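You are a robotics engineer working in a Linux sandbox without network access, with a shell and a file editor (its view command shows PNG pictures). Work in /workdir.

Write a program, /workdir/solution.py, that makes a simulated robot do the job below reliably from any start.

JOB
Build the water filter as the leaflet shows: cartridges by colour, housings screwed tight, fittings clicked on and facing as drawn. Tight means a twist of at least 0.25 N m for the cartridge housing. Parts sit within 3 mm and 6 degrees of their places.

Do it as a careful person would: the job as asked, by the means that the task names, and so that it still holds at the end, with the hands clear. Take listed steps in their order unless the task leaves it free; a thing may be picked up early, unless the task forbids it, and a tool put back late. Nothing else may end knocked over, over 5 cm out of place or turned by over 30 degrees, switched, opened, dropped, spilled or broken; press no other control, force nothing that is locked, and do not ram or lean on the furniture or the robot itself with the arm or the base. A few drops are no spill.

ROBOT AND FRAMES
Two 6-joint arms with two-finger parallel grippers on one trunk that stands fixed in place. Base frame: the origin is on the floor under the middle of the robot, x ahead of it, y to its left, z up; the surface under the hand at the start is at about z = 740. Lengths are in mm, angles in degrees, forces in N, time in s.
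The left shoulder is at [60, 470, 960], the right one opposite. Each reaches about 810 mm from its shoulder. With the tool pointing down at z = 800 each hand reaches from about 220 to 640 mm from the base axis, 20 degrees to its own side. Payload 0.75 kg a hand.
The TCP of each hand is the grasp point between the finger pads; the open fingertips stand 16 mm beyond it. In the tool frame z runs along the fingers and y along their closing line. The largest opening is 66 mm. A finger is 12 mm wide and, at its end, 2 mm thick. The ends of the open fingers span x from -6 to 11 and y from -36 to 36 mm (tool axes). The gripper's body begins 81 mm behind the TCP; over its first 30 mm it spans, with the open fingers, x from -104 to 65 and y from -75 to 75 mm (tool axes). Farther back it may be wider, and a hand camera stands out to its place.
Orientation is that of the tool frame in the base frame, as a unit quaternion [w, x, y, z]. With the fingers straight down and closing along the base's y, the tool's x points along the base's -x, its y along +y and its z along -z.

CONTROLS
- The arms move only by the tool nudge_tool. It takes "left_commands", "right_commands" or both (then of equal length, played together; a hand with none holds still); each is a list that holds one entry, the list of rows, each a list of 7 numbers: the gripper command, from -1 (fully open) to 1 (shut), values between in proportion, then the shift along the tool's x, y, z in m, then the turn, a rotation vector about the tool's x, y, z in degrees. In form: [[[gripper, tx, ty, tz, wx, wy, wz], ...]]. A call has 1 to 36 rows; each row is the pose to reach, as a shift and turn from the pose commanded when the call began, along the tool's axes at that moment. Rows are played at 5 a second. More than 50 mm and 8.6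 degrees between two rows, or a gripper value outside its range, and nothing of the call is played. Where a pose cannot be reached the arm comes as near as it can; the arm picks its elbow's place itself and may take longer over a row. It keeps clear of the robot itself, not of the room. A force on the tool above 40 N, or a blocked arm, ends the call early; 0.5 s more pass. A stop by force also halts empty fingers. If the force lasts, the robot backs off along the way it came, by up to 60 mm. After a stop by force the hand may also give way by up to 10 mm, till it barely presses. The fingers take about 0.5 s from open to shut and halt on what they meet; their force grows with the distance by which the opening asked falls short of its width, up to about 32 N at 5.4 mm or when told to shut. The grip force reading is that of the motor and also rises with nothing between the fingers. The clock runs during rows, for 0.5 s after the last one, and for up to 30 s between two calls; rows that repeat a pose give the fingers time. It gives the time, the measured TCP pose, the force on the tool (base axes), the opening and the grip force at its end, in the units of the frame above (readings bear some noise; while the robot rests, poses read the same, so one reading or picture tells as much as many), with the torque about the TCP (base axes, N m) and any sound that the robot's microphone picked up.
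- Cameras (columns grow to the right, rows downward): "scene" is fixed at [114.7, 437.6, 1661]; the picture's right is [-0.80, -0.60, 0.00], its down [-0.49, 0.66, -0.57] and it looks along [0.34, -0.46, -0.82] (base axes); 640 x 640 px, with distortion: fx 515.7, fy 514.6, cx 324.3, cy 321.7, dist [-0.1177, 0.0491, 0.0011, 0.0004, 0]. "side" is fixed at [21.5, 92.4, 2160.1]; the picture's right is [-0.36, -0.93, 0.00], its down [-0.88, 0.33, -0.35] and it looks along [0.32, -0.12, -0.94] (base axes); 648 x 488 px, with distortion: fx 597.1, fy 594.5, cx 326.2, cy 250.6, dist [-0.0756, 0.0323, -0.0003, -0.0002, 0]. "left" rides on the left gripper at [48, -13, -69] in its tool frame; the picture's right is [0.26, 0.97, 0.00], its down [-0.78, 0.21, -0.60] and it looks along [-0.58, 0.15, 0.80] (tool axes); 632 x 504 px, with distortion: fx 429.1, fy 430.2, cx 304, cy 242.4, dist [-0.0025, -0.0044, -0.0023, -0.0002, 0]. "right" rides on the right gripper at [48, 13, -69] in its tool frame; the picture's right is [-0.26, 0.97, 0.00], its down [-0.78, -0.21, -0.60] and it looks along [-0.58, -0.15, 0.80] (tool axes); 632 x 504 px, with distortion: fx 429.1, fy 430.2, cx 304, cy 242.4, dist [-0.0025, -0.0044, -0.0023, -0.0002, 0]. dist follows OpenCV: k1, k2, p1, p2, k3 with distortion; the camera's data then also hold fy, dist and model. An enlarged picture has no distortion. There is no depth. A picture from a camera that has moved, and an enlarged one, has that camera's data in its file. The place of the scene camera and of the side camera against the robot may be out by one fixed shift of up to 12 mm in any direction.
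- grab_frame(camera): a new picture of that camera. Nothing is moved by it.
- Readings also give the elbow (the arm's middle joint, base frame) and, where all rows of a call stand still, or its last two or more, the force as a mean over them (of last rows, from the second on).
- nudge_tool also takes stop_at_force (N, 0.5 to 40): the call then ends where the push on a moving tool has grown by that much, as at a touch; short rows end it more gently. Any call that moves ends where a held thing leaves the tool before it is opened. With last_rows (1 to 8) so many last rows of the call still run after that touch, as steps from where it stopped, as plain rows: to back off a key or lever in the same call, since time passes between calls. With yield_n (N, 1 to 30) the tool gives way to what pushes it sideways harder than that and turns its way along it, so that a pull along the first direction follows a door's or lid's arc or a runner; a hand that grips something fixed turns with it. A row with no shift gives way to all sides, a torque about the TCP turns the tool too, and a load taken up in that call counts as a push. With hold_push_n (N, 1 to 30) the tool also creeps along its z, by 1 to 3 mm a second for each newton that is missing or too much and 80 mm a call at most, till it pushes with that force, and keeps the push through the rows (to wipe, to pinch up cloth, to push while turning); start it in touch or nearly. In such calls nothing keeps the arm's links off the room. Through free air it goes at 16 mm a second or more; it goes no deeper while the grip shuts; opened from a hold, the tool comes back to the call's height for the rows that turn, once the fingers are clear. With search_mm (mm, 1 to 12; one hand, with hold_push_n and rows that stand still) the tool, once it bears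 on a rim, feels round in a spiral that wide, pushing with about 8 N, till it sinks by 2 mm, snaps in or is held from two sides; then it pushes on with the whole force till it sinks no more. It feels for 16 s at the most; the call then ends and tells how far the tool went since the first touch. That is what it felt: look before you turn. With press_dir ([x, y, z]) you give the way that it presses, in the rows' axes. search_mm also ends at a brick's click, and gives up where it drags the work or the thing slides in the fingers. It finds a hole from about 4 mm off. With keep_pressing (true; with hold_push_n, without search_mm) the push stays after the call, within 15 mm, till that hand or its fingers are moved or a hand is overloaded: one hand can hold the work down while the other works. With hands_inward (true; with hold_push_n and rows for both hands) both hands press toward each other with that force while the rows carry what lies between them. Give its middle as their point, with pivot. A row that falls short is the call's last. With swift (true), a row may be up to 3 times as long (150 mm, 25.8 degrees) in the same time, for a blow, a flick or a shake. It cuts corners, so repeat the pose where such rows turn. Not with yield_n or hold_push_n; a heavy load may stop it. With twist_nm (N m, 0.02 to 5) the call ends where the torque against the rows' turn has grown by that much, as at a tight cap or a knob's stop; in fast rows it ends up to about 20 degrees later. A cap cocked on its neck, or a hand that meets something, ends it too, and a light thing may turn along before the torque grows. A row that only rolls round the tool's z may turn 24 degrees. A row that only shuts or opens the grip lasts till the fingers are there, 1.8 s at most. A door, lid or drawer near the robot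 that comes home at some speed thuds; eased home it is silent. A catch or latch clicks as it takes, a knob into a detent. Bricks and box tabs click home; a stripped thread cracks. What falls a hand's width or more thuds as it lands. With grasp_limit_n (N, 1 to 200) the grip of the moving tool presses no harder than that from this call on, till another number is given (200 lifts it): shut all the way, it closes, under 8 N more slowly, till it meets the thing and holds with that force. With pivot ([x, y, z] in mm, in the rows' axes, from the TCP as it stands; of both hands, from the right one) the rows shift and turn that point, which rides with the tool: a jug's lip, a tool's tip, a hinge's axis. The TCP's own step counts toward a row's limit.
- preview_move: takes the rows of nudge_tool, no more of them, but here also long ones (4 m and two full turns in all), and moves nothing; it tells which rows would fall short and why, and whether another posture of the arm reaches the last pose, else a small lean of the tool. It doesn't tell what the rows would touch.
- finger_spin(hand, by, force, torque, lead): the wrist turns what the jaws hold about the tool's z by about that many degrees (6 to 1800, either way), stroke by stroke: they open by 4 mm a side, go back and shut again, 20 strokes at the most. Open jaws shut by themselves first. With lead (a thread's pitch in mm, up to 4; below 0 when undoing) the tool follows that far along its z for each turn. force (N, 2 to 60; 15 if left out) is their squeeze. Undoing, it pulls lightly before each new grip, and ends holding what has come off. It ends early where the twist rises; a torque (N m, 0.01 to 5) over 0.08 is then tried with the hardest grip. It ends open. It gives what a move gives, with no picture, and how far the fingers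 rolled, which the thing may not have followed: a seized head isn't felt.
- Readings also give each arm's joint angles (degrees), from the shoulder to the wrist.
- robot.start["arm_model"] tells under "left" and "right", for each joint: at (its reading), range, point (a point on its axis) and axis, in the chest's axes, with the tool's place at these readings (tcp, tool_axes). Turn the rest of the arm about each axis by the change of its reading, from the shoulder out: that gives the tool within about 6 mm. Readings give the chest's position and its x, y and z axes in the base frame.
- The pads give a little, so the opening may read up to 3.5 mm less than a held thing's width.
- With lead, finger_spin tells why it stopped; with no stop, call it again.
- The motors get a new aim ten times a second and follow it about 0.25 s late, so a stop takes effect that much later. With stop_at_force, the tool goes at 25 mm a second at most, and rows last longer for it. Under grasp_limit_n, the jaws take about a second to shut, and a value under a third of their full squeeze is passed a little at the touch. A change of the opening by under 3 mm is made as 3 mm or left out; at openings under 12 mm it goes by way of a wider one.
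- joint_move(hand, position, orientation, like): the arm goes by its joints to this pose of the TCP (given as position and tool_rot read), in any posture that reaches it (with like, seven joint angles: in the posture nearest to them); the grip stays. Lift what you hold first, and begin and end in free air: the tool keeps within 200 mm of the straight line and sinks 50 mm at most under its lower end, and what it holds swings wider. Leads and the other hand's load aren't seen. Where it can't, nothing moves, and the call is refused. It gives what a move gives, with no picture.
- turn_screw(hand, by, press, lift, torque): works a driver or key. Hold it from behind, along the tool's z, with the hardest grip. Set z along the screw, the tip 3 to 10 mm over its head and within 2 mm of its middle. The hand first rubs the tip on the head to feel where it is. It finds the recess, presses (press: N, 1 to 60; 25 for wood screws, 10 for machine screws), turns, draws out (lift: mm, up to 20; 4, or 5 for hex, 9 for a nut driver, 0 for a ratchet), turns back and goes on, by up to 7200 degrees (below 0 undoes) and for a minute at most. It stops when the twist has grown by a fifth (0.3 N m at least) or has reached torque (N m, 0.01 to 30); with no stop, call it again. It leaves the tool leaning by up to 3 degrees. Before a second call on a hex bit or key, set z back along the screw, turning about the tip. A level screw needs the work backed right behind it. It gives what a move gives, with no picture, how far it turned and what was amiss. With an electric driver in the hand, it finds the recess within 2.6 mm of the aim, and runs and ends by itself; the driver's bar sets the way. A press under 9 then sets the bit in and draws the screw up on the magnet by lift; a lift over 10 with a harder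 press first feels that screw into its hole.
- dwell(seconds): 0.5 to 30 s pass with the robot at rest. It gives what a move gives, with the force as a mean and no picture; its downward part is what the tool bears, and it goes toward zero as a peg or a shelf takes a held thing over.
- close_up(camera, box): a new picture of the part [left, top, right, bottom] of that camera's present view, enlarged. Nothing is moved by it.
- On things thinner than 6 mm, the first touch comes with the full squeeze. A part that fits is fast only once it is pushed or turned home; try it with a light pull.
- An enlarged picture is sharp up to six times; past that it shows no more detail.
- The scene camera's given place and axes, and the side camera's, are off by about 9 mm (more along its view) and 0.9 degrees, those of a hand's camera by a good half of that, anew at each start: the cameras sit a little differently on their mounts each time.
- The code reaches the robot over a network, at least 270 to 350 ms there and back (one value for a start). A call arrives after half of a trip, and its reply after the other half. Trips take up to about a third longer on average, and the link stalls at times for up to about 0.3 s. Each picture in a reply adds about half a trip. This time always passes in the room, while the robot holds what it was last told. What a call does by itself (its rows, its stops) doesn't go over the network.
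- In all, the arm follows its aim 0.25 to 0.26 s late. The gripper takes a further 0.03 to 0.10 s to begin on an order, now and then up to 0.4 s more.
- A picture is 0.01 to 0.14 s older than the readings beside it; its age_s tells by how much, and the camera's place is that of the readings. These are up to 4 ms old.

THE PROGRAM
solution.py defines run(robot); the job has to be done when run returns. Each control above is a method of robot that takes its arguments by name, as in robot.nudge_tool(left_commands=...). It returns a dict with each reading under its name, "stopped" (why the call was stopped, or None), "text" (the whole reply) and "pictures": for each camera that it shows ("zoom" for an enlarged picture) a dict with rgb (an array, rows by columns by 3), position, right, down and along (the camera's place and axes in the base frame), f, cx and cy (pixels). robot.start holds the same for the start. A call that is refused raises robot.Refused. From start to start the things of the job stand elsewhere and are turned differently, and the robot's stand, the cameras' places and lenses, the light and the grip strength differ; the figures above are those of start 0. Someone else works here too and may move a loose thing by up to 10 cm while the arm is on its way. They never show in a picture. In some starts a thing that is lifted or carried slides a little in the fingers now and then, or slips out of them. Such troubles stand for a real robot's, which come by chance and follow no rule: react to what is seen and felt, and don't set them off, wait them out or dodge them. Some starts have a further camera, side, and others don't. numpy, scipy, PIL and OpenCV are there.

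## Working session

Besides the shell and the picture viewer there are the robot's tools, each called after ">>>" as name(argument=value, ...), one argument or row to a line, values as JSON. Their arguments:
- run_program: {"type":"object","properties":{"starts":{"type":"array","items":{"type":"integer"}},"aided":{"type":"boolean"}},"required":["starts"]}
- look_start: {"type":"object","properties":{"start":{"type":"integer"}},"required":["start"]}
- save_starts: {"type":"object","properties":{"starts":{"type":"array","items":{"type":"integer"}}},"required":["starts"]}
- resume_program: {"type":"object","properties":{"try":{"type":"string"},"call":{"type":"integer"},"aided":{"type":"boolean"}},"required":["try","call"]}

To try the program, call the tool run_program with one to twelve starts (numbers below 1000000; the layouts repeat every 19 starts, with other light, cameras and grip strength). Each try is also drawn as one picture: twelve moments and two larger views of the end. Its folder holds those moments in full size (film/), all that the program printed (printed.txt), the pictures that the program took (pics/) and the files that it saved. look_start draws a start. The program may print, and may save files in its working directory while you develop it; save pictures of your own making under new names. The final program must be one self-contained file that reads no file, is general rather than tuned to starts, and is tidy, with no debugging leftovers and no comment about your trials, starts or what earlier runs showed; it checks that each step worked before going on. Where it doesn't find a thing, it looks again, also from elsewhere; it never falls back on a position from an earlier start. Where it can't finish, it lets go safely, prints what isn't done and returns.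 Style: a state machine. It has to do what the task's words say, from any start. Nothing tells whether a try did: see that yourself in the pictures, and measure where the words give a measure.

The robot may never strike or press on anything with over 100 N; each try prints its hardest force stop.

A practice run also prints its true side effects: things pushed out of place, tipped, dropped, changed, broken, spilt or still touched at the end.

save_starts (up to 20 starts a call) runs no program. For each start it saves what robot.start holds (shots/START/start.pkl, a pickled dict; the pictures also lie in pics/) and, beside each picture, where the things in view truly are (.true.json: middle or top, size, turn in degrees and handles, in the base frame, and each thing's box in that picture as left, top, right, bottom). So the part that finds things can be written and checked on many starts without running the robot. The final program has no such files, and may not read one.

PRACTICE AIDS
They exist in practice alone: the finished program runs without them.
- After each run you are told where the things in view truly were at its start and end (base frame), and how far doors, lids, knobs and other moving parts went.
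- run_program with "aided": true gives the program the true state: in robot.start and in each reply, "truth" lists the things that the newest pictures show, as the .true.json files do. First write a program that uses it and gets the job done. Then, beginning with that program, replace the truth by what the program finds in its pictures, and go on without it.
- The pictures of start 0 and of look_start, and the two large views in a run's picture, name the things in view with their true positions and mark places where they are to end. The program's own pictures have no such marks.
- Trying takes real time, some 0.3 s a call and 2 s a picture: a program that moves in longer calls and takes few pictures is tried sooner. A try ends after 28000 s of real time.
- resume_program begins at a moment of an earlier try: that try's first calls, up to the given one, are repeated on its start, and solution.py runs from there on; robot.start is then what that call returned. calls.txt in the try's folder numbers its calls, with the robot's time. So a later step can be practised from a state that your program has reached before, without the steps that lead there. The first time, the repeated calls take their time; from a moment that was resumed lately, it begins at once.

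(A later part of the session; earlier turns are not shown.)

```bash
cd /workdir && cat src/f_arm.py src/g_calibration.py src/h_world.py
```

```text
# ---------------------------------------------------------------- the arms

ERROR_SPREAD = np.array([2.0] * 6 + [4.0] * 3 + [0.5] * 3 + [4.0] * 3 + [0.3] * 3)
JOINT_STIFFNESS = np.array([43, 265, 227, 78, 37, 10.4])
RUN_UP = np.array([0.2, 0.6, 0.7, 0.4, 0.5, 0.4])


class Mishap(Exception):
    """Something did not go as planned."""


def slack(hand, q):
    """Middle and half width of the band in which each joint rests beside its aim."""
    T, elbow, wrist, axes = chain(hand, q)
    reach = (np.array([elbow, wrist, T[:3, 3]]) - SHOULDER[hand])[:, :2] @ unit((wrist - SHOULDER[hand])[:2])
    shoulder = max(reach @ [1.1e-3, 1.55e-3, 1.0e-3], 0.4)
    forearm = (reach - reach[0]) @ [0, 1.55e-3, 1.0e-3]
    roll, pitch = axes[3:5] @ np.cross(Z, T[:3, 2])
    middle = np.array([0, 0.15 + 0.93 * shoulder, 0.36 * forearm, 0.44 * roll, 0.06 + 0.24 * pitch, 0])
    return middle, np.array([0.15, 0.3 + 0.61 * shoulder, 0.45, 0.12, 0.2, 0.13])


def stride(hand, a, b, pace):
    """How many rows a move of the joints takes, at so many mm to the row."""
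    T = forward(hand, np.linspace(a, b, 9))
    steps = difference(T[:-1], T[1:]) * 8
    return max(norm(steps[:, :3]).max() / pace, norm(steps[:, 3:]).max() / 7.5, abs(b - a).max() / 9)


class Arm:
    """One arm: its readings, the errors of these readings, and moves that allow for its friction."""

    def __init__(self, rig, hand):
        self.rig, self.hand = rig, hand
        self.errors = np.zeros(18)
        self.grip, self.heard = -1.0, 0
        self.read(rig.robot.start)
        self.aim, self.doubt = self.q, 1.0
        self.mount = inverse(forward(hand, self.q)) @ View(rig.robot.start["pictures"][hand]).given

    def read(self, reply):
        """Takes the joint angles, sharpened by the finer reading of the pose."""
        w, x, y, z = reply[self.hand + "_tool_rot"]
        T = pose(reply[self.hand + "_position"], Rotation.from_quat([x, y, z, w]).as_matrix())
        q = np.delete(np.array(reply[self.hand + "_joint angles"], float), 2)
        weight = np.array([20, 20, 20, 12, 12, 12.0])
        J = jacobian(self.hand, q) * weight[:, None]
        miss = difference(forward(self.hand, q), T) * weight
        self.q = q + np.linalg.solve(J.T @ J + 900 * np.eye(6), J.T @ miss)
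        self.width = reply[self.hand + "_grip_width"]
        self.force = np.array(reply[self.hand + "_contact_force"])
        self.torque = np.array(reply[self.hand + "_ft_torque"])

    def stand(self, errors):
        return moved(np.eye(4), errors[12:], SHOULDER[self.hand])

    def tool_at(self, q, errors=None):
        errors = self.errors if errors is None else errors
        return self.stand(errors) @ forward(self.hand, q + errors[:6])

    def lens(self, errors=None):
        """The pose of the hand's camera in the tool frame."""
        return moved(self.mount, (self.errors if errors is None else errors)[6:12], self.mount[:3, 3])

    def camera_at(self, q):
        return self.tool_at(q) @ self.lens()

    def joints(self, T):
        """The joint readings at which the tool truly has these poses."""
        return joints_for(self.hand, inverse(self.stand(self.errors)) @ T) - self.errors[:6]

    @property
    def tool(self):
        return self.tool_at(self.q)

    @property
    def shape(self):
        return hand_shape(self.hand, round(self.width))

    def look(self, at=None, radius=None):
        """A picture from the hand's camera, enlarged about a point if one is given."""
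        view = self.rig.picture(self.hand, self.camera_at(self.q), at, radius)
        view.arm, view.q, view.pose = self, self.q, self.camera_at(self.q)
        view.screens = [(fingers_shape(round(self.width)), self.tool)]
        return view

    def send(self, aims, **options):
        """Plays joint aims as rows; a stop on the way is a mishap."""
        for first in range(0, len(aims), 36):
            part = np.array(aims[first:first + 36])
            steps = inverse(forward(self.hand, self.aim)) @ forward(self.hand, part)
            rows = np.c_[np.full(len(part), self.grip), steps[:, :3, 3] / 1000, rot_vector(steps)]
            reply = self.rig.call("nudge_tool", **{self.hand + "_commands": [rows.tolist()]}, **options)
            self.aim = part[-1]
            self.heard += reply["text"].count("snap") + reply["text"].count("click")
            if reply["stopped"] or "out of reach" in reply["text"]:
                self.aim, self.doubt = self.q - slack(self.hand, self.q)[0], 8.0
                raise Mishap(reply["stopped"] or "the arm fell short")

    def follow(self, path, pace=35.0, push=None, free=True, **options):
        """Goes through joint readings, each aim set past the friction; push is a force on top of that."""
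        if not (joint_margin(np.array(path)) > -4).all():
            raise Mishap("a pose is out of reach")
        middle, half = slack(self.hand, self.q)
        side = np.clip((self.aim + middle - self.q) / half, -1, 1)
        aims, last = [self.aim], self.q

        def head_for(q):
            middle, half = slack(self.hand, q)
            aim = q - middle + half * side
            if push is not None:
                aim += push @ jacobian(self.hand, q)[:3] / 1000 / np.radians(np.radians(JOINT_STIFFNESS))
            count = max(stride(self.hand, aims[-1], aim, 42 if push is None else 14), stride(self.hand, last, q, pace))
            aims.extend(np.linspace(aims[-1], aim, int(count) + 2)[1:])

        for index, q in enumerate(path):
            moving = abs(q - last) > 0.05
            side = np.where(moving, np.sign(q - last), side)
            if index == 0:
                head_for(last)
            head_for(q)
            last = q
        self.doubt += 0.08 + min(abs(last - self.q).max() / 40, 1)
        self.send(aims[1:] + aims[-1:], **options)
        if free and push is None:
            middle, half = slack(self.hand, self.q)
            found = (self.aim + middle - self.q) / half
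            self.doubt /= 1 + self.doubt
            self.aim = self.aim + self.doubt * half * (np.where(moving, side, np.clip(found, -1, 1)) - found)

    def line(self, T, step=8.0):
        """Joint readings along the straight way to a tool pose."""
        start = self.tool
        way = difference(start, T)
        count = int(max(norm(way[:3]) / step, norm(way[3:]) / 5)) + 1
        return self.joints(np.array([moved(start, way * k / count, start[:3, 3]) for k in range(1, count + 1)]))

    def glide(self, T, step=8.0, **options):
        self.follow(self.line(T, step), **options)

    def settle(self, T, point=TIP, within=(0.9, 1.5), way=-Z, tries=4):
        """Brings a point of the tool within (level, height) of a pose. Each try takes the same run-up,
        so that every joint ends on a known side of its friction."""
        goal = self.joints(T)
        run_up = self.joints(shifted(T, -5 * way)) - goal
        run_up = np.where(run_up < 0, -1, 1) * np.maximum(abs(run_up), RUN_UP)
        for _ in range(tries):
            miss = difference(self.tool, T, point)
            if norm(miss[:2]) < within[0] and abs(miss[2]) < within[1] and norm(miss[3:]) < 0.9:
                return
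            self.follow([*self.line(self.tool_at(goal + run_up)), goal])
        if norm(difference(self.tool, T, point)[:3]) > 6:
            raise Mishap("the hand is held up")

    def relax(self):
        """Takes the aim back to where friction alone holds the joints."""
        middle, half = slack(self.hand, self.q)
        aim = self.q - middle + np.clip(self.aim + middle - self.q, -half, half) / 2
        self.send(np.linspace(self.aim, aim, int(stride(self.hand, self.aim, aim, 42)) + 2)[1:])

    def jaws(self, width, limit=200.0, rows=3):
        self.grip = float(np.clip(1 - 2 * width / OPEN, -1, 1))
        self.send([self.aim] * rows, grasp_limit_n=limit)


class Rig:
    """The robot, with both arms kept up to date by every reply."""

    def __init__(self, robot):
        self.robot = robot
        self.arms = {hand: Arm(self, hand) for hand in HANDS}
        self.cameras = {name: View(picture) for name, picture in robot.start["pictures"].items()}

    def call(self, control, **arguments):
        try:
            reply = getattr(self.robot, control)(**arguments)
        except self.robot.Refused as refusal:
            raise Mishap(f"a call was refused: {refusal}") from refusal
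        for arm in self.arms.values():
            if arm.hand + "_position" in reply:
                arm.read(reply)
        return reply

    def picture(self, camera, T, at=None, radius=None):
        """A new picture of a camera that has pose T: whole, or the part round a point."""
        whole = self.cameras[camera]
        whole.pose = T
        if at is not None:
            half = whole.size / whole.size.min() * max(radius * whole.scale(at), whole.size.min() / 12)
            if half[0] < 0.42 * whole.size[0]:
                middle = np.clip(whole.pixels(at), half, whole.size - half)
                box = np.r_[middle - half, middle + half].round().astype(int).tolist()
                return View(self.call("close_up", camera=camera, box=box)["pictures"]["zoom"])
        return View(self.call("grab_frame", camera=camera)["pictures"][camera])


# ---------------------------------------------------------------- calibration

def viewpoints(arm, target, distances, tilts):
    """Joint readings at which the hand's camera sees a point just beyond the fingertips."""
    lens = arm.lens()
    sight = lens[:3, :3] @ unit([0, -0.25, 1])
    tilt, azimuth, roll, distance = (a.ravel() for a in np.meshgrid(
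        tilts, np.arange(0, 360, 30), np.arange(0, 360, 30), distances))
    R = about(2, azimuth) @ about(1, 180 - tilt) @ about(2, roll) @ align(sight, Z)
    q = arm.joints(pose(target - R @ lens[:3, 3] - (R @ sight) * distance[:, None], R))
    return q[joint_margin(q) > 6]


def solve_errors(arms, sights, base):
    """Fits the errors of the arms and the base's place to sights: {view: (base as seen, weight)}."""
    groups = []
    for hand in HANDS:
        views = [view for view in sights if view.arm is arms[hand]]
        if views:
            groups.append((arms[hand], views, np.array([view.q for view in views]),
                           *map(np.array, zip(*(sights[view] for view in views)))))

    def placed(x):
        return moved(base, np.r_[x[-3:-1], 0, 0, 0, x[-1]], base[:3, 3])

    def residuals(x):
        errors = dict(zip(HANDS, x[:36].reshape(2, 18)))
        rows = [x[:36] / np.tile(ERROR_SPREAD, 2), x[36:] / 30]
        for arm, _, q, seen, weight in groups:
            cameras = arm.tool_at(q, errors[arm.hand]) @ arm.lens(errors[arm.hand])
            rows.append((weight @ difference(cameras @ seen, placed(x), SHAPES["base"].centre)[..., None]).ravel())
        return np.concatenate(rows)

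    start = np.r_[arms["left"].errors, arms["right"].errors, 0, 0, 0]
    result = least_squares(residuals, start, loss="soft_l1", f_scale=2.5, max_nfev=12)
    for hand, errors in zip(HANDS, result.x[:36].reshape(2, 18)):
        arms[hand].errors = errors
    views = [view for group in groups for view in group[1]]
    return placed(result.x), dict(zip(views, norm(result.fun[39:].reshape(-1, 6))))


def sight_base(view, base, reach):
    """The base as one view shows it and the weight of that sight, or None."""
    shape = SHAPES["base"]
    view.pose = view.arm.camera_at(view.q)
    starts = [T for _, T in search([view], shape, base, reach, np.arange(-8, 9, 2))] if reach else [base]
    fit = max((fit_pose([view], shape, T, np.full(6, 0.02), reach=8) for T in starts), key=lambda fit: fit.quality)
    fit = fit_pose([view], shape, fit.pose, np.full(6, 0.001))
    view.fit = fit
    if fit.quality < 0.62 or fit.seen < 0.25:
        return None
    spread = np.linalg.inv(fit.information + 1e-4 * np.eye(6)) + np.diag([0.25] * 3 + [0.08] * 3) ** 2
    return inverse(view.pose) @ fit.pose, np.linalg.cholesky(np.linalg.inv(spread)).T


def spot_base(views):
    """The rough pose of the base, from the first view that shows it clearly, or None."""
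    shape, fits = SHAPES["base"], []
    for view in views:
        for score, T in Overhead([view]).candidates("base", 0, 3):
            if score > 0.2:
                fit = fit_pose([view], shape, search([view], shape, T, 15, range(-6, 7, 2))[0][1], np.full(6, 0.02), reach=8)
                if fit.seen > 0.6 and fit.quality > 0.6:
                    fits.append(fit)
        if any(fit.quality > 0.76 for fit in fits):
            break
    return levelled(max(fits, key=lambda fit: fit.quality).pose, TABLE) if fits else None


def calibrate(arms, views, base):
    """Finds the errors of the arms from their views of the base; returns its pose and the good views."""
    shown = {view: len(Outline(view, SHAPES["base"], base)) for view in views}
    sights = {}
    for view in sorted(views, key=shown.get, reverse=True):
        known = sum(other.arm is view.arm for other in sights)
        sight = shown[view] > 100 and sight_base(view, base, 70 if known < 3 else 25)
        if sight:
            sights[view] = sight
            base, _ = solve_errors(arms, sights, base)
    for limit in (12, 7):
        sights = {view: sight for view in views if (sight := sight_base(view, base, 0))}
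        if not sights:
            break
        base, misses = solve_errors(arms, sights, base)
        sights = {view: sight for view, sight in sights.items() if misses[view] < limit}
        base, _ = solve_errors(arms, sights, base)
    for view in views:
        view.pose = view.arm.camera_at(view.q)
        view.screens = [(view.screens[0][0], view.arm.tool_at(view.q))]
    return base, list(sights)


# ---------------------------------------------------------------- what is where

KIT = ["base", "leaflet", "rack", "seal", "housing", "plug", "cap", "gauge", "strainer", "resin", "carbon",
       "sediment", "elbow", "faucet", "stand", "collar"]
FIXTURES = {"base", "leaflet", "rack", "stand"}
FLOORS = {"seal": (0, 24), "faucet": (0, 7)}
STANDING = np.array([0.01, 0.01, 0.5, 2, 2, 0.01])
LYING = np.array([0.01, 0.01, 0.1, 0.03, 0.03, 0.01])


def judge(views, kind, T, others, reach=0.0, turns=(0,)):
    """Fits a resting thing in the views that show it best; its quality is the mean of their own fits."""
    shape = SHAPES[kind]
    stiffness = STANDING if abs(T[2, 2]) > 0.99 else LYING
    centre = apply(T, shape.centre)
    views = [view for view in views if view.inside(view.pixels(centre), -shape.size * view.scale(centre) / 2)]
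    outlines = [Outline(view, shape, T, others) for view in views]
    worth = [len(o) ** 2 / o.whole * np.sqrt(o.view.scale(centre)) for o in outlines]
    views = [views[i] for i in np.argsort(worth)[::-1][:4] if worth[i] > 0.3 * max(worth)]
    if views and reach:
        T = search(views, shape, T, reach, turns, others, 1)[0][1]
    fit = fit_pose(views, shape, T, stiffness, others, reach=6, rounds=5)
    if fit.quality > 0.15:
        fit = fit_pose(views, shape, fit.pose, stiffness, others, anchor=T, rounds=4)
        fits = [fit_pose([view], shape, fit.pose, np.full(6, 0.3), others, reach=3, rounds=3) for view in views]
        fit.seen = sum(own.seen for own in fits)
        fit.quality = sum(own.quality * own.seen for own in fits) / (fit.seen + 0.1)
    return fit


class Thing:
    """A thing of the kit; it has no pose while it is lost or held, and a seat once it is mounted."""

    def __init__(self, kind):
        self.kind, self.shape = kind, SHAPES[kind]
        self.pose = self.seat = None
        self.travel = 0.0

    @property
    def centre(self):
        return apply(self.pose, self.shape.centre)


class World:
    """The things on the table, as far as they are known."""

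    def __init__(self):
        self.things = [Thing(kind) for kind in KIT for _ in range(COUNTS.get(kind, 1))]
        self.base = self.things[0]
        self.inland = None

    @property
    def surveyed(self):
        return self.inland is not None

    def of(self, kind):
        return [thing for thing in self.things if thing.kind == kind]

    def known(self, *but):
        return [thing for thing in self.things if thing.pose is not None and thing not in but]

    def loose(self, *but):
        return [thing for thing in self.known(*but) if not thing.seat and thing.kind not in FIXTURES]

    def others(self, *but):
        return [(thing.shape, thing.pose) for thing in self.known(*but)]

    def move_base(self, T):
        self.base.pose = levelled(T, TABLE)
        for thing in self.known():
            if thing.seat:
                thing.pose = thing.seat.pose(self.base.pose)

    def overlaps(self, shape, T):
        points = apply(T, shape.marks[::3, :3])
        return any((other.distance(apply(inverse(P), points)) < -1).mean() > 0.12 for other, P in self.others()
                   if norm(apply(P, other.centre) - apply(T, shape.centre)) < other.size + shape.size)

    def covers(self, thing):
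        """The loose things that lie on a thing."""
        points = apply(thing.pose, thing.shape.cloud)
        return [other for other in self.loose(thing) if other.centre[2] > thing.centre[2] - 6
                and other.shape.hides(apply(inverse(other.pose), points),
                                      apply(inverse(other.pose), thing.centre + Z * 1e5), 0).any()]

    def review(self, views):
        """Brings the base and the loose things up to date; a thing that is not in its place is lost."""
        fit = judge(views, "base", self.base.pose, self.others(self.base), 12, range(-4, 5, 2))
        if fit.seen > 0.3:
            base = fit.pose if fit.quality > 0.5 else spot_base(views)
            if base is not None and norm(difference(self.base.pose, base) * [1, 1, 0, 0, 0, 3]) > 2:
                self.move_base(base)
        for thing in self.loose():
            fit = judge(views, thing.kind, thing.pose, self.others(thing))
            if fit.seen > 0.7:
                thing.pose = fit.pose if fit.quality > 0.45 else None

    def find(self, views, anywhere=False, least=0.48):
        """Looks over the table for things that have no pose; with anywhere, also on the base and the rack."""
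        overhead = Overhead(views)
        if not self.surveyed:
            self.inland = overhead.table(self.base.pose[:3, 3])
        explained = set(self.of("rack") + self.of("faucet") + [self.base] * anywhere)
        for kind in KIT:
            wanted = [thing for thing in self.of(kind) if thing.pose is None]
            if wanted:
                for thing in set(self.known()) - explained:
                    overhead.explain(thing.shape, thing.pose)
                    explained.add(thing)
                for fit in self.sightings(overhead, kind, len(wanted), anywhere):
                    if wanted and fit.quality > least and not self.overlaps(SHAPES[kind], fit.pose):
                        wanted.pop().pose = fit.pose

    def sightings(self, overhead, kind, count, anywhere):
        """Fits of a kind of thing at its likeliest places, best first."""
        free = PLACES[..., 0] > self.base.pose[0, 3] + 100 if kind == "leaflet" else self.inland > 20
        floors = [(TABLE + height, free) for height in FLOORS.get(kind, (0,))]
        for host, height in ((self.base, DECK), (self.of("rack")[0], 16)):
            if anywhere and kind not in FIXTURES and host.pose is not None:
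                level = np.dstack([PLACES, np.full(free.shape, TABLE + 8)])
                floors.append((TABLE + height, host.shape.distance(apply(inverse(host.pose), level)) < 0))
        guesses = [guess for rest in range(len(RESTS[kind])) for floor, where in floors
                   for guess in overhead.candidates(kind, rest, 5 + count, where, floor)]
        guesses = [(score, T) for score, T in guesses if score > 0.15 and not self.overlaps(SHAPES[kind], T)]
        guesses.sort(key=lambda guess: -guess[0])
        reach, turns = (12, range(-10, 11, 5)) if kind == "faucet" else (0, ())
        fits = [(score, judge(overhead.views, kind, T, self.others(), reach, turns))
                for score, T in guesses[:24] if score > 0.4 * guesses[0][0]]
        return [fit for score, fit in sorted(fits, key=lambda pair: -pair[1].quality - 0.3 * pair[0])]


class Terrain:
    """Height maps of the things and the robot's deck, widened by four margins; beside the table may be walls."""

    def __init__(self, world, *but, more=()):
        height = np.full(np.multiply(PLACES.shape[:2], 2), 0 if world.surveyed else 130, np.float32)
        for shape, T in [*world.others(*but), *more]:
            points = apply(T, shape.cloud)
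            rows, columns = cells(np.array([points.min(0) - 2, points.max(0) + 4]), 2)
            patch = height[slice(*rows), slice(*columns)]
            if patch.size:
                places = (np.moveaxis(np.indices(patch.shape), 0, -1) + [rows[0], columns[0]]) * CELL / 2 + CORNER
                places = np.c_[places.reshape(-1, 2), np.full(patch.size, TABLE)]
                into = inverse(T)
                top = shape.crossing(apply(into, places), apply(into, places.mean(0) + Z * 1e5), 0) * 1e5
                np.maximum(patch, top.reshape(patch.shape), out=patch, casting="unsafe")
        along = world.inland[60:120].any(0) if world.surveyed else abs(PLACES[0, :, 1]) < 640
        beside = cv2.dilate(np.uint8(along)[None], np.ones((1, 19)))[0] == 0
        height[np.repeat(PLACES[:, 0, 0] < 188, 2)] = 110
        height[:, np.repeat(beside, 2)] = 900
        self.maps = TABLE + np.array([cv2.dilate(height, cv2.getStructuringElement(cv2.MORPH_ELLIPSE, (size, size)))
                                      for size in (3, 5, 11, 21)])
        self.room = cv2.distanceTransform(np.uint8(height == 0), cv2.DIST_L2, 5) * CELL / 2

    def gap(self, points, margin):
        """How far points are above the map of a margin."""
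        return points[..., 2] - self.maps[(margin, *cells(points, 2))]
```

```bash
cd /workdir && cat src/i_planner.py src/c_parts.py
```

```text
# ---------------------------------------------------------------- planning

BACK = 45.0
BULGES = np.array([[-104, 0, -120], [68, 0, -85], [0, 76, -85], [0, -76, -85]])


def round_z(*headings):
    return about(2, np.array(headings or range(0, 180, 15)))[..., 0]


def round_y(*slopes):
    return about(1, np.array(slopes, float))[..., 0]


# Where a thing may be gripped: point, closing lines, width, depth on the pads, cost.
SITES = {
    **{name: [((0, 0, 73), [Y], 36, 6, 0), ((0, 0, 46), [Y], 36, 6, 0.6)] for name in STATIONS},
    "housing": [((0, 0, 100), [Y], 55, 6, 0), ((0, 0, 58), [Y], 50.5, 6, 0.3), ((0, 0, 58), [Y], 50.5, 12, 0.9),
                ((0, 0, 8), [Y], 55.4, 8, 0.7)],
    "seal": [((0, 24.8, 2.3), [Y], 6, 10.5, 0), ((0, 24.8, 2.3), [Y], 6, 13.5, 1.5)],
    "plug": [((0, 0, 15.5), [Y], 22.8, 12.5, 0), ((0, 0, 17), [Y], 22.8, 13, 0.5)],
    "strainer": [((0, 0, 18), [Y], 19.6, 12.5, 0), ((0, 0, 19.5), [Y], 19.6, 13, 0.5)],
    "cap": [((0, 0, 14), [Y], 29, 9, 0)],
    "collar": [((0, 0, 5.5), [Y], 35.6, 12.5, 0), ((0, 0, 7), [Y], 35.6, 13, 0.5)],
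    "gauge": [((0, 0, 45), [X], 42, 10.5, 0), ((0, 0, 47), [Y], 16.2, 8, 0), ((0, 0, 10), round_z(), 26, 10, 0.6),
              ((0, 0, 45), round_y(-50, -35, -18, 18, 35, 50), 42, 11.5, 0.5)],
    "elbow": [((0, 0, 29), round_z(60, 75, 90, 105, 120), 31, 8, 0), ((-8, 0, 33.8), [X], 47.3, 12.5, 0.8),
              ((0, 0, 13), round_z(), 31, 10, 0.4), ((0, 0, 22), [Z], 44, 10, 0.8)],
    "faucet": [((0, 0, 52), round_z(), 10.8, 11.5, 0.1), ((0, 0, 80), round_z(), 10.8, 12, 0.2),
               ((0, 0, 17), round_z(), 32, 9, 0), ((33, 0, 123.6), [Z], 10.8, 12.5, 2.5)],
}
STOPOVER_RESTS = {"housing": [0, 1], "gauge": [0, 1], "elbow": [0, 1, 2], "faucet": [1, 2], "strainer": [0, 1],
                  **{name: [0, 1] for name in STATIONS}}


@lru_cache(None)
def hand_cloud(hand, opening):
    """Points on a hand, and for each the margin that it has to keep."""
    solids = hand_shape(hand, opening).solids
    points = np.vstack([solid.surface(7.0 if index < 2 else 18.0) for index, solid in enumerate(solids)])
    points = points[(points[:, 2] > -25) | (np.arange(len(points)) % 3 == 0) | (points[:, 2] < -74)]
    points = np.random.default_rng(0).permutation(points).astype(np.float32)
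    return points, (points[:, 2] < -25).astype(int)


@lru_cache(None)
def grasps(kind):
    """Tool poses in the frame of a thing that the open hand can enter, with width, opening and cost."""
    found = []
    for point, lines, width, depth, cost in SITES[kind]:
        opening = min(round(width) + (8 if kind == "seal" else 12), OPEN)
        points = hand_shape("left", opening).cloud
        points = np.vstack([points[points[:, 2] > -130] - Z * back for back in (0, 12, 25)])
        shut = fingers_shape(round(width) + 4).cloud
        for line, slant, flip in product(lines, range(-180, 180, 5 if kind in ROUND else 10), (0, 180)):
            R = align(Y, line) @ about(1, 180 + slant) @ about(2, flip)
            T = pose(point - R @ [TIP[0], 0, depth], R)
            if SHAPES[kind].distance(apply(T, shut)).min() > 0.5 and SHAPES[kind].distance(apply(T, points)).min() > 2.5:
                found.append((T, width, opening, cost))
    return tuple(map(np.array, zip(*found)))


def clearance_cost(hand, tools, opening, terrain):
    """The cost of the hand's nearness to things at these poses; infinite where it would touch."""
    points, margins = hand_cloud(hand, opening)
    cost = np.zeros(len(tools))
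    for part in (slice(0, 40), slice(40, None)):
        for index in np.array_split(np.flatnonzero(cost < np.inf), len(tools) // 2000 + 1):
            at = apply(tools[index].astype(np.float32), points[part])
            for wider, (least, price) in enumerate((((-2.6, 3), np.inf), ((0.5, 7), 1.2), ((1.5, 14), 0.4))):
                near = (terrain.gap(at, margins[part] + wider) < np.take(least, margins[part])).any(1)
                cost[index[near]] = np.maximum(cost[index[near]], price)
                index, at = index[~near], at[~near]
    return cost


def forearm_gap(hand, q, terrain):
    """How far the forearm stays above the things."""
    _, elbow, wrist, _ = chain(hand, q)
    return terrain.gap(np.linspace(wrist, elbow, 10)[1:7], 3).min(0) - 40


def posture_cost(arm, tools):
    """The cost of the arm's posture at these poses; infinite where it has none."""
    q = arm.joints(tools)
    lean = angle(tools[..., :3, 2], -Z)
    gaze = angle(tools[..., :3, :3] @ arm.mount[:3, 2], -Z)
    cost = ((lean / 50) ** 2 + (np.maximum(gaze - 60, 0) / 35) ** 2 + (tools[..., 2, 1] / 0.45) ** 2
            + (np.maximum(62 - q[..., 2], 0) / 20) ** 2
            + (np.maximum(28 - q[..., 4], 0) / 12) ** 2 + (np.maximum(12 - joint_margin(q), 0) / 8) ** 2)
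    cramped = norm(apply(tools, BULGES) - SHOULDER[arm.hand]).min(-1) < 115
    return np.where((joint_margin(q) > 1.5) & (lean < 95) & ~cramped, cost, np.inf)


def tool_cost(arm, tools, opening, lift, terrain):
    """The cost of working at these poses, coming along the tool and leaving upward or the other way round."""
    cost = posture_cost(arm, tools)
    index = np.flatnonzero(cost < np.inf)
    behind = tools[index] @ pose(-Z * BACK)
    reached = np.minimum(joint_margin(arm.joints(behind)), joint_margin(arm.joints(shifted(tools[index], Z * lift))))
    cost[index[(reached < 0.5) | (forearm_gap(arm.hand, arm.joints(tools[index]), terrain) < 0)]] = np.inf
    for back in (0, BACK):
        index = np.flatnonzero(cost < np.inf)
        cost[index] += clearance_cost(arm.hand, tools[index] @ pose(-Z * back), opening, terrain)
    return cost


class Places:
    """Places for a thing, each with the poses that are as good as one another there."""

    def __init__(self, poses, travel=0.0, host=None, cost=0.0):
        self.poses, self.travel, self.host, self.cost = np.array(poses), travel, host, cost

    def costs(self, arm, holds, openings, terrain):
        """The cost of each place, pose and hold."""
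        cost = np.full((*self.poses.shape[:2], len(holds)), np.inf)
        tilts = (self.poses[0, :, None] @ holds)[..., 2, :3]
        level = ((abs(tilts[..., 1]) < 0.66) & (tilts[..., 2] < 0.1)).any(0)
        for opening in set(openings[level]):
            index = np.flatnonzero(level & (openings == opening))
            tools = self.poses[:, :, None] @ holds[index]
            cost[..., index] = tool_cost(arm, tools.reshape(-1, 4, 4), opening, self.travel + 25,
                                         terrain).reshape(tools.shape[:3])
        return cost


def equivalents(kind, T, step=10):
    """The poses that look like T: a round thing may be turned about its axis."""
    if kind not in ROUND:
        return T[None]
    if abs(T[2, 2]) > 0.9:
        return T @ pose(R=about(2, np.arange(0, 360, step)))
    across = unit(np.cross(Z, T[:3, 2]))
    return pose(T[:3, 3], np.c_[np.cross(across, T[:3, 2]), across, T[:3, 2]] @ about(2, np.arange(-40, 41, 10)))


def stopovers(world, thing, terrain, away_from=None):
    """Places on the table, or on the stand, where a thing can wait."""
    kind, turns = thing.kind, pose(R=about(2, np.arange(0, 360, 30)))
    room = np.minimum(terrain.room[::2, ::2], world.inland - 25)
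    room[(PLACES[..., 0] < 280) | (np.min([norm(PLACES - at[:2]) for at in SHOULDER.values()], 0) > 620)] = 0
    if away_from is not None:
        room[norm(PLACES - away_from[:2]) < 190] = 0
    spots = []
    while room.max() > 25 and len(spots) < 70:
        spots.append(PLACES[np.unravel_index(room.argmax(), room.shape)])
        room[norm(PLACES - spots[-1]) < 35 + 0.1 * abs(spots[-1][1])] = 0
    spots = pose(np.c_[np.reshape(spots, (-1, 2)), np.full(len(spots), TABLE)])
    found = []
    for index in STOPOVER_RESTS.get(kind, [0]):
        poses = shifted(spots[:, None] @ turns @ RESTS[kind][index], Z * 3 * (kind == "seal"))
        points = apply(poses, thing.shape.cloud[::3])
        free = (terrain.room[cells(points, 2)] > 12).all(-1) & (world.inland[cells(points)] > 30).all(-1)
        if kind in ROUND and index == 0:
            poses = [equivalents(kind, T, 20) for T in poses[free.all(1), 0]]
        else:
            poses = poses[free][:, None]
        if len(poses):
            found.append(Places(poses, cost=0.5 * (index > 0)))
    stand = world.of("stand")[0]
    if kind == "faucet" and stand.pose is not None:
        found.append(Places((levelled(stand.pose, TABLE + 10.4) @ turns)[:, None], 14.3, stand, 1.5))
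    return found


class Transfer:
    """One move of a thing: the arm, the hold, the pose it is taken at, and where it goes."""

    def __init__(self, arm, hold, width, opening, source, places, poses):
        self.arm, self.hold, self.width, self.opening = arm, hold, width, opening
        self.source, self.places, self.poses = source, places, poses


def refuge(arm, world, thing, hold, width, opening):
    """The transfer that puts a held thing down where that is easiest, or None."""
    terrain, options = Terrain(world), []
    for places in stopovers(world, thing, terrain):
        for rise in (0, 8):
            cost = Places(shifted(places.poses, Z * rise), places.travel).costs(arm, hold[None], np.array([opening]), terrain)
            cost = cost.min((1, 2)) + places.cost + rise
            options.append((cost.min(), places, shifted(places.poses[cost.argmin()], Z * rise)))
    cost, places, poses = min(options, key=lambda option: option[0], default=(np.inf, None, None))
    return Transfer(arm, hold, width, opening, None, places, poses) if cost < np.inf else None


def pick_cost(arms, thing, terrain):
    """The cost of taking a thing with each of its equivalent poses, each arm and each hold."""
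    holds, _, openings, _ = grasps(thing.kind)
    source = Places([equivalents(thing.kind, thing.pose)], thing.travel)
    return np.stack([source.costs(arm, holds, openings, terrain)[0] for arm in arms], 1)


def plan(arms, world, thing, goal, terrain, ahead=None, away_from=None):
    """The first transfer of the cheapest chain that brings a thing to the goal, or None. Given the
    terrain that lies ahead, the thing is only brought to where it can wait for that time."""
    holds, widths, openings, own = grasps(thing.kind)

    def step(places):
        costs = [places.costs(arm, holds, openings, ahead or terrain).min(1) for arm in arms]
        return np.stack(costs, 1) + places.cost + own

    first = pick_cost(arms, thing, terrain)
    if first.min() == np.inf:
        return None
    stops, onward = [goal], step(goal)
    if ahead or (first.min(0) + onward).min() > 4.5:
        stops += stopovers(world, thing, ahead or terrain, away_from)
        steps = np.concatenate([onward, *map(step, stops[1:])])
        rest = np.r_[0, np.full(len(steps) - 1, np.inf)]
        for _ in range(3):
            rest = np.minimum(rest, 3 + (steps + (steps + rest[:, None, None]).min(0)).min((1, 2)))
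        rest[0] = np.inf if ahead else 0
        onward = steps + rest[:, None, None]
    total = first.min(0) + onward
    if total.min() == np.inf:
        return None
    place, hand, hold = np.unravel_index(total.argmin(), total.shape)
    places, poses = [(places, poses) for places in stops for poses in places.poses][place]
    source = equivalents(thing.kind, thing.pose)[first[:, hand, hold].argmin()]
    transfer = Transfer(arms[hand], holds[hold], widths[hold], openings[hold], source, places, poses)
    transfer.cost = total.min()
    return transfer


# ---------------------------------------------------------------- the kit

DECK = 30.0
STATIONS = {"sediment": -84.0, "carbon": 0.0, "resin": 84.0}
WRAPS = {"sediment": "pale", "carbon": "black", "resin": "orange"}
INLET, GAUGE_PIN, TAP_PIN, CAP_PIN = (-152, 30), (-152, -30), (152, 30), (152, -30)


def pin(radius, low, high, bevel=0.8):
    return [(0, low), (radius, low), (radius, high - bevel), (radius - bevel, high), (0, high)]


def base_shape():
    shape = Shape(4.0)
    for name, x in STATIONS.items():
        shape.lathe(pin(21.2, 0, 14.6), "grey", pose([x, 0, DECK]))
        shape.lathe(pin(6.27, 14.6, 30.8, 1.2), "grey", pose([x, 0, DECK]))
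        shape.patch([(x + a, b, DECK + 0.2) for a, b in ((-20.1, -50), (20.1, -50), (20.1, -35.8), (-20.1, -35.8))],
                    WRAPS[name])
    shape.lathe(pin(6.8, 0, 15.8), "brass", pose([*GAUGE_PIN, DECK]))
    shape.lathe(pin(10.35, 0, 14.8)[:-1] + [(6.15, 14.8), (6.15, 10)], "grey", pose([*INLET, DECK]), [4])
    for place in (TAP_PIN, CAP_PIN):
        shape.lathe(pin(6.8, 0, 23.8), "grey", pose([*place, DECK]))
    for out, half, length in ((X, 179.6, 48), (-X, 179.6, 48), (Y, 57.6, 170), (-Y, 57.6, 170)):
        middle, along = out * (half - 5.3) + Z * (DECK - 5.3), np.cross(Z, out) * length
        shape.limb(middle - along, middle + along, (5.3, 5.3), "white", facing=out + Z * 0.8)
    shape.mark([(x, y, DECK) for x in range(-170, 171, 20) for y in (-29, 30, 46) if abs(x) < 135 or y > 40], "white")
    shape.solids.append(Hull([(x * (180 - cut), y * (58 - cut), z) for x in (1, -1) for y in (1, -1)
                              for cut, z in ((0.5, 0), (0.5, DECK - 5.5), (5.5, DECK))]))
    return shape.finish()


def cartridge_shape(colour):
    return (Shape().lathe([(6.8, 4), (6.8, 0), (17.4, 0), (18, 0.6), (18, 4.7), (0, 4.7)], "white", creases=[1])
            .lathe([(17.9, 4.7), (17.9, 80.1)], colour)
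            .lathe([(0, 80.1), (18, 80.1), (18, 84.2), (17.4, 84.8), (6.8, 84.8), (6.8, 81)], "white", creases=[4])
            .finish())


def housing_shape():
    return (Shape(4.0).lathe([(21.6, 3), (21.6, 0), (26.9, 0), (27.7, 0.8), (27.7, 14), (0, 14)], "blue", creases=[1])
            .lathe([(25.2, 14), (25.2, 91.3)], "glass")
            .lathe([(0, 91.3), (27.5, 91.3), (27.5, 109.2), (16, 112), (0, 113.2)], "blue").finish())


def gauge_shape():
    dial = pose([0, 0, 45], about(0, -90))
    return (Shape(2.5).lathe([(7.3, 3), (7.3, 0), (12.5, 0), (13, 0.5), (13, 17.6), (11.3, 17.6), (6.1, 27.5)],
                             "brass", creases=[1])
            .lathe([(0, -8), (20.9, -8), (20.9, 6.2), (19, 8.1), (0, 8.1)], "black", dial)
            .lathe([(0, -8.1), (18, -8.1), (19, -8.1)], "white", dial, [1])
            .mark(apply(dial, about(2, np.arange(0, 360, 10))[..., 0] * 14 - Z * 8), "white").finish())


def elbow_shape():
    nozzle = pose([0, 0, 33.8], about(1, -90))
    return (Shape(2.0).lathe([(10.9, 3), (10.9, 0), (15, 0), (15.5, 0.5), (15.5, 37.9), (10.9, 43.9), (0, 43.9)],
                             "grey", creases=[1])
            .lathe([(8, 13), (8, 28), (0, 28)], "grey", nozzle)
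            .lathe([(6.8, 28), (6.8, 31.8), (0, 31.8)], "blue", nozzle).finish())


def faucet_shape():
    path = [(0, 32.6), (0, 92), (1.1, 103.1), (4.8, 111.2), (15, 119.5), (25, 123.4), (42.2, 123.8), (54, 122.2),
            (62.3, 114.8), (65.3, 107.6), (65.5, 96.9), (65.5, 83.7)]
    return (Shape().lathe([(7.2, 3), (7.2, 0), (15.5, 0), (16, 0.5), (16, 28.1), (5.4, 32.6)], "chrome", creases=[1])
            .tube([(x, 0, z) for x, z in path], 5.4, "chrome")
            .lathe([(5.4, -1), (5.4, 0), (0, 0)], "chrome", pose([65.5, 0, 83.7], about(0, 180))).finish())


def leaflet_shape():
    card = [(0, 210, 0), (0, -210, 0), (150, -210, 268), (150, 210, 268)]
    shape = Shape(12.0).patch(card, "white")
    shape.solids.append(Hull(card + [(193, y, 0) for y in (210, -210)]))
    return shape.finish()


def rack_shape():
    shape = Shape(5.0).block((-70, 70), (-105, 105), (0, 16), "any")
    for y in (-75, -25, 25, 75):
        shape.lathe([(9, 16.1), (6.7, 16.1), (6.7, 14)], "any", pose([-45, y, 0]), [1])
        shape.mark([(-45, y, 16)], "dark")
    for y in (-68, 0, 68):
        shape.mark(about(2, np.arange(0, 360, 45))[..., 0] * 25 + [22.5, y, 27], "red")
    shape.solids.append(Hull.box((12, 33), (-102, 102), (16, 24)))
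    return shape.finish()


SHAPES = {
    "leaflet": leaflet_shape(),
    "rack": rack_shape(),
    "base": base_shape(),
    **{name: cartridge_shape(colour) for name, colour in WRAPS.items()},
    "housing": housing_shape(),
    "gauge": gauge_shape(),
    "elbow": elbow_shape(),
    "faucet": faucet_shape(),
    "seal": Shape().lathe([(21.9, 1), (21.9, 0), (27.7, 0), (27.7, 4.6), (21.9, 4.6), (21.9, 0), (23, 0)],
                          "red", bore=21.9).finish(),
    "plug": Shape(2.0).lathe([(0, 0), (5.6, 0), (6.2, 0.6), (6.2, 9.8), (11.4, 9.8), (11.4, 18.9), (10.4, 19.9),
                              (0, 19.9)], "green").finish(),
    "strainer": Shape(2.0).lathe([(0, 0), (5.2, 0), (5.8, 0.6), (5.8, 13.3)], "any")
    .lathe([(0, 13.3), (9.8, 13.3), (9.8, 21.4), (9.3, 21.9), (4.8, 21.9), (4.8, 17)], "yellow", creases=[4]).finish(),
    "cap": Shape(2.5).lathe([(7.3, 3), (7.3, 0), (14.5, 0), (14.5, 21.3), (11, 24.8), (0, 24.8)],
                            "blue", creases=[1]).finish(),
    "collar": Shape(2.5).lathe([(7.3, 4), (7.3, 0), (17.8, 0), (17.8, 9), (7.3, 9), (7.3, 5)],
                               "chrome", creases=[1, 2, 3, 4], bore=7.3).finish(),
    "stand": Shape().lathe([(0, 0), (35, 0), (35, 10.4), (6.7, 10.4), (6.7, 24.7), (0, 24.7)],
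                           "chrome", creases=[2]).finish(),
}

ROUND = {*STATIONS, "housing", "seal", "plug", "strainer", "cap", "collar", "stand"}
COUNTS = {"seal": 3, "plug": 3, "housing": 3, "collar": 2}


def resting(kind, tilt=0.0, roll=0.0, height=0.0):
    """The pose, over the origin, of a thing that rests tipped so far on a top of that height."""
    T = pose(R=about(1, tilt) @ about(2, roll))
    low = apply(T, SHAPES[kind].cloud)[:, 2].min()
    return shifted(T, np.r_[-apply(T, SHAPES[kind].centre)[:2], height - low])


# The ways in which a thing can rest: upright first, then as (tilt, roll).
TIPPED = {
    **{name: [(90, 0)] for name in STATIONS},
    "housing": [(90, 0), (180, 0)],
    "plug": [(62, 0), (180, 0)],
    "strainer": [(72, 0), (180, 0)],
    "cap": [(90, 0), (180, 0)],
    "gauge": [(96.2, 90), (96.2, -90)],
    "elbow": [(90, 105.8), (90, -105.8), (180, 0)],
    "faucet": [(95.9, 90), (95.9, -90)],
}
RESTS = {kind: [resting(kind, *way) for way in [(0, 0), *TIPPED.get(kind, [])]] for kind in SHAPES}

OPEN = 66.0
TIP = np.array([3.0, 0, 16])
FINGER = np.array([(x, y, z) for z, xs, ys in (
    (16.3, (-1, 8), (0, 2)), (-30, (-17, 21), (4,)), (-30, (-9, 13), (25,)), (-47, (-24, 28), (5.5,)),
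    (-47, (-20, 24), (28.5,)), (-73, (-24, 28), (8, 28.5))) for x in xs for y in ys])


@lru_cache(None)
def fingers_shape(width):
    return Shape(solids=[Hull((FINGER + Y * width / 2) * [1, sign, 1]) for sign in (1, -1)]).finish()


@lru_cache(None)
def hand_shape(hand, width):
    side = 13 if hand == "right" else -13
    return Shape(solids=fingers_shape(width).solids + [
        Hull.box((-25, 24), (-76, 76), (-100, -73)),
        Hull([(x, side + y, z) for x, z in ((56, -66), (38, -79), (68, -83), (51, -96)) for y in (-13, 13)]),
        Hull.box((-40, 55), (-24, 24), (-135, -95)),
        Hull.box((-104, -40), (-26, 26), (-140, -95)),
        Cylinder(np.eye(4), 38, -220, -135)]).finish()
```

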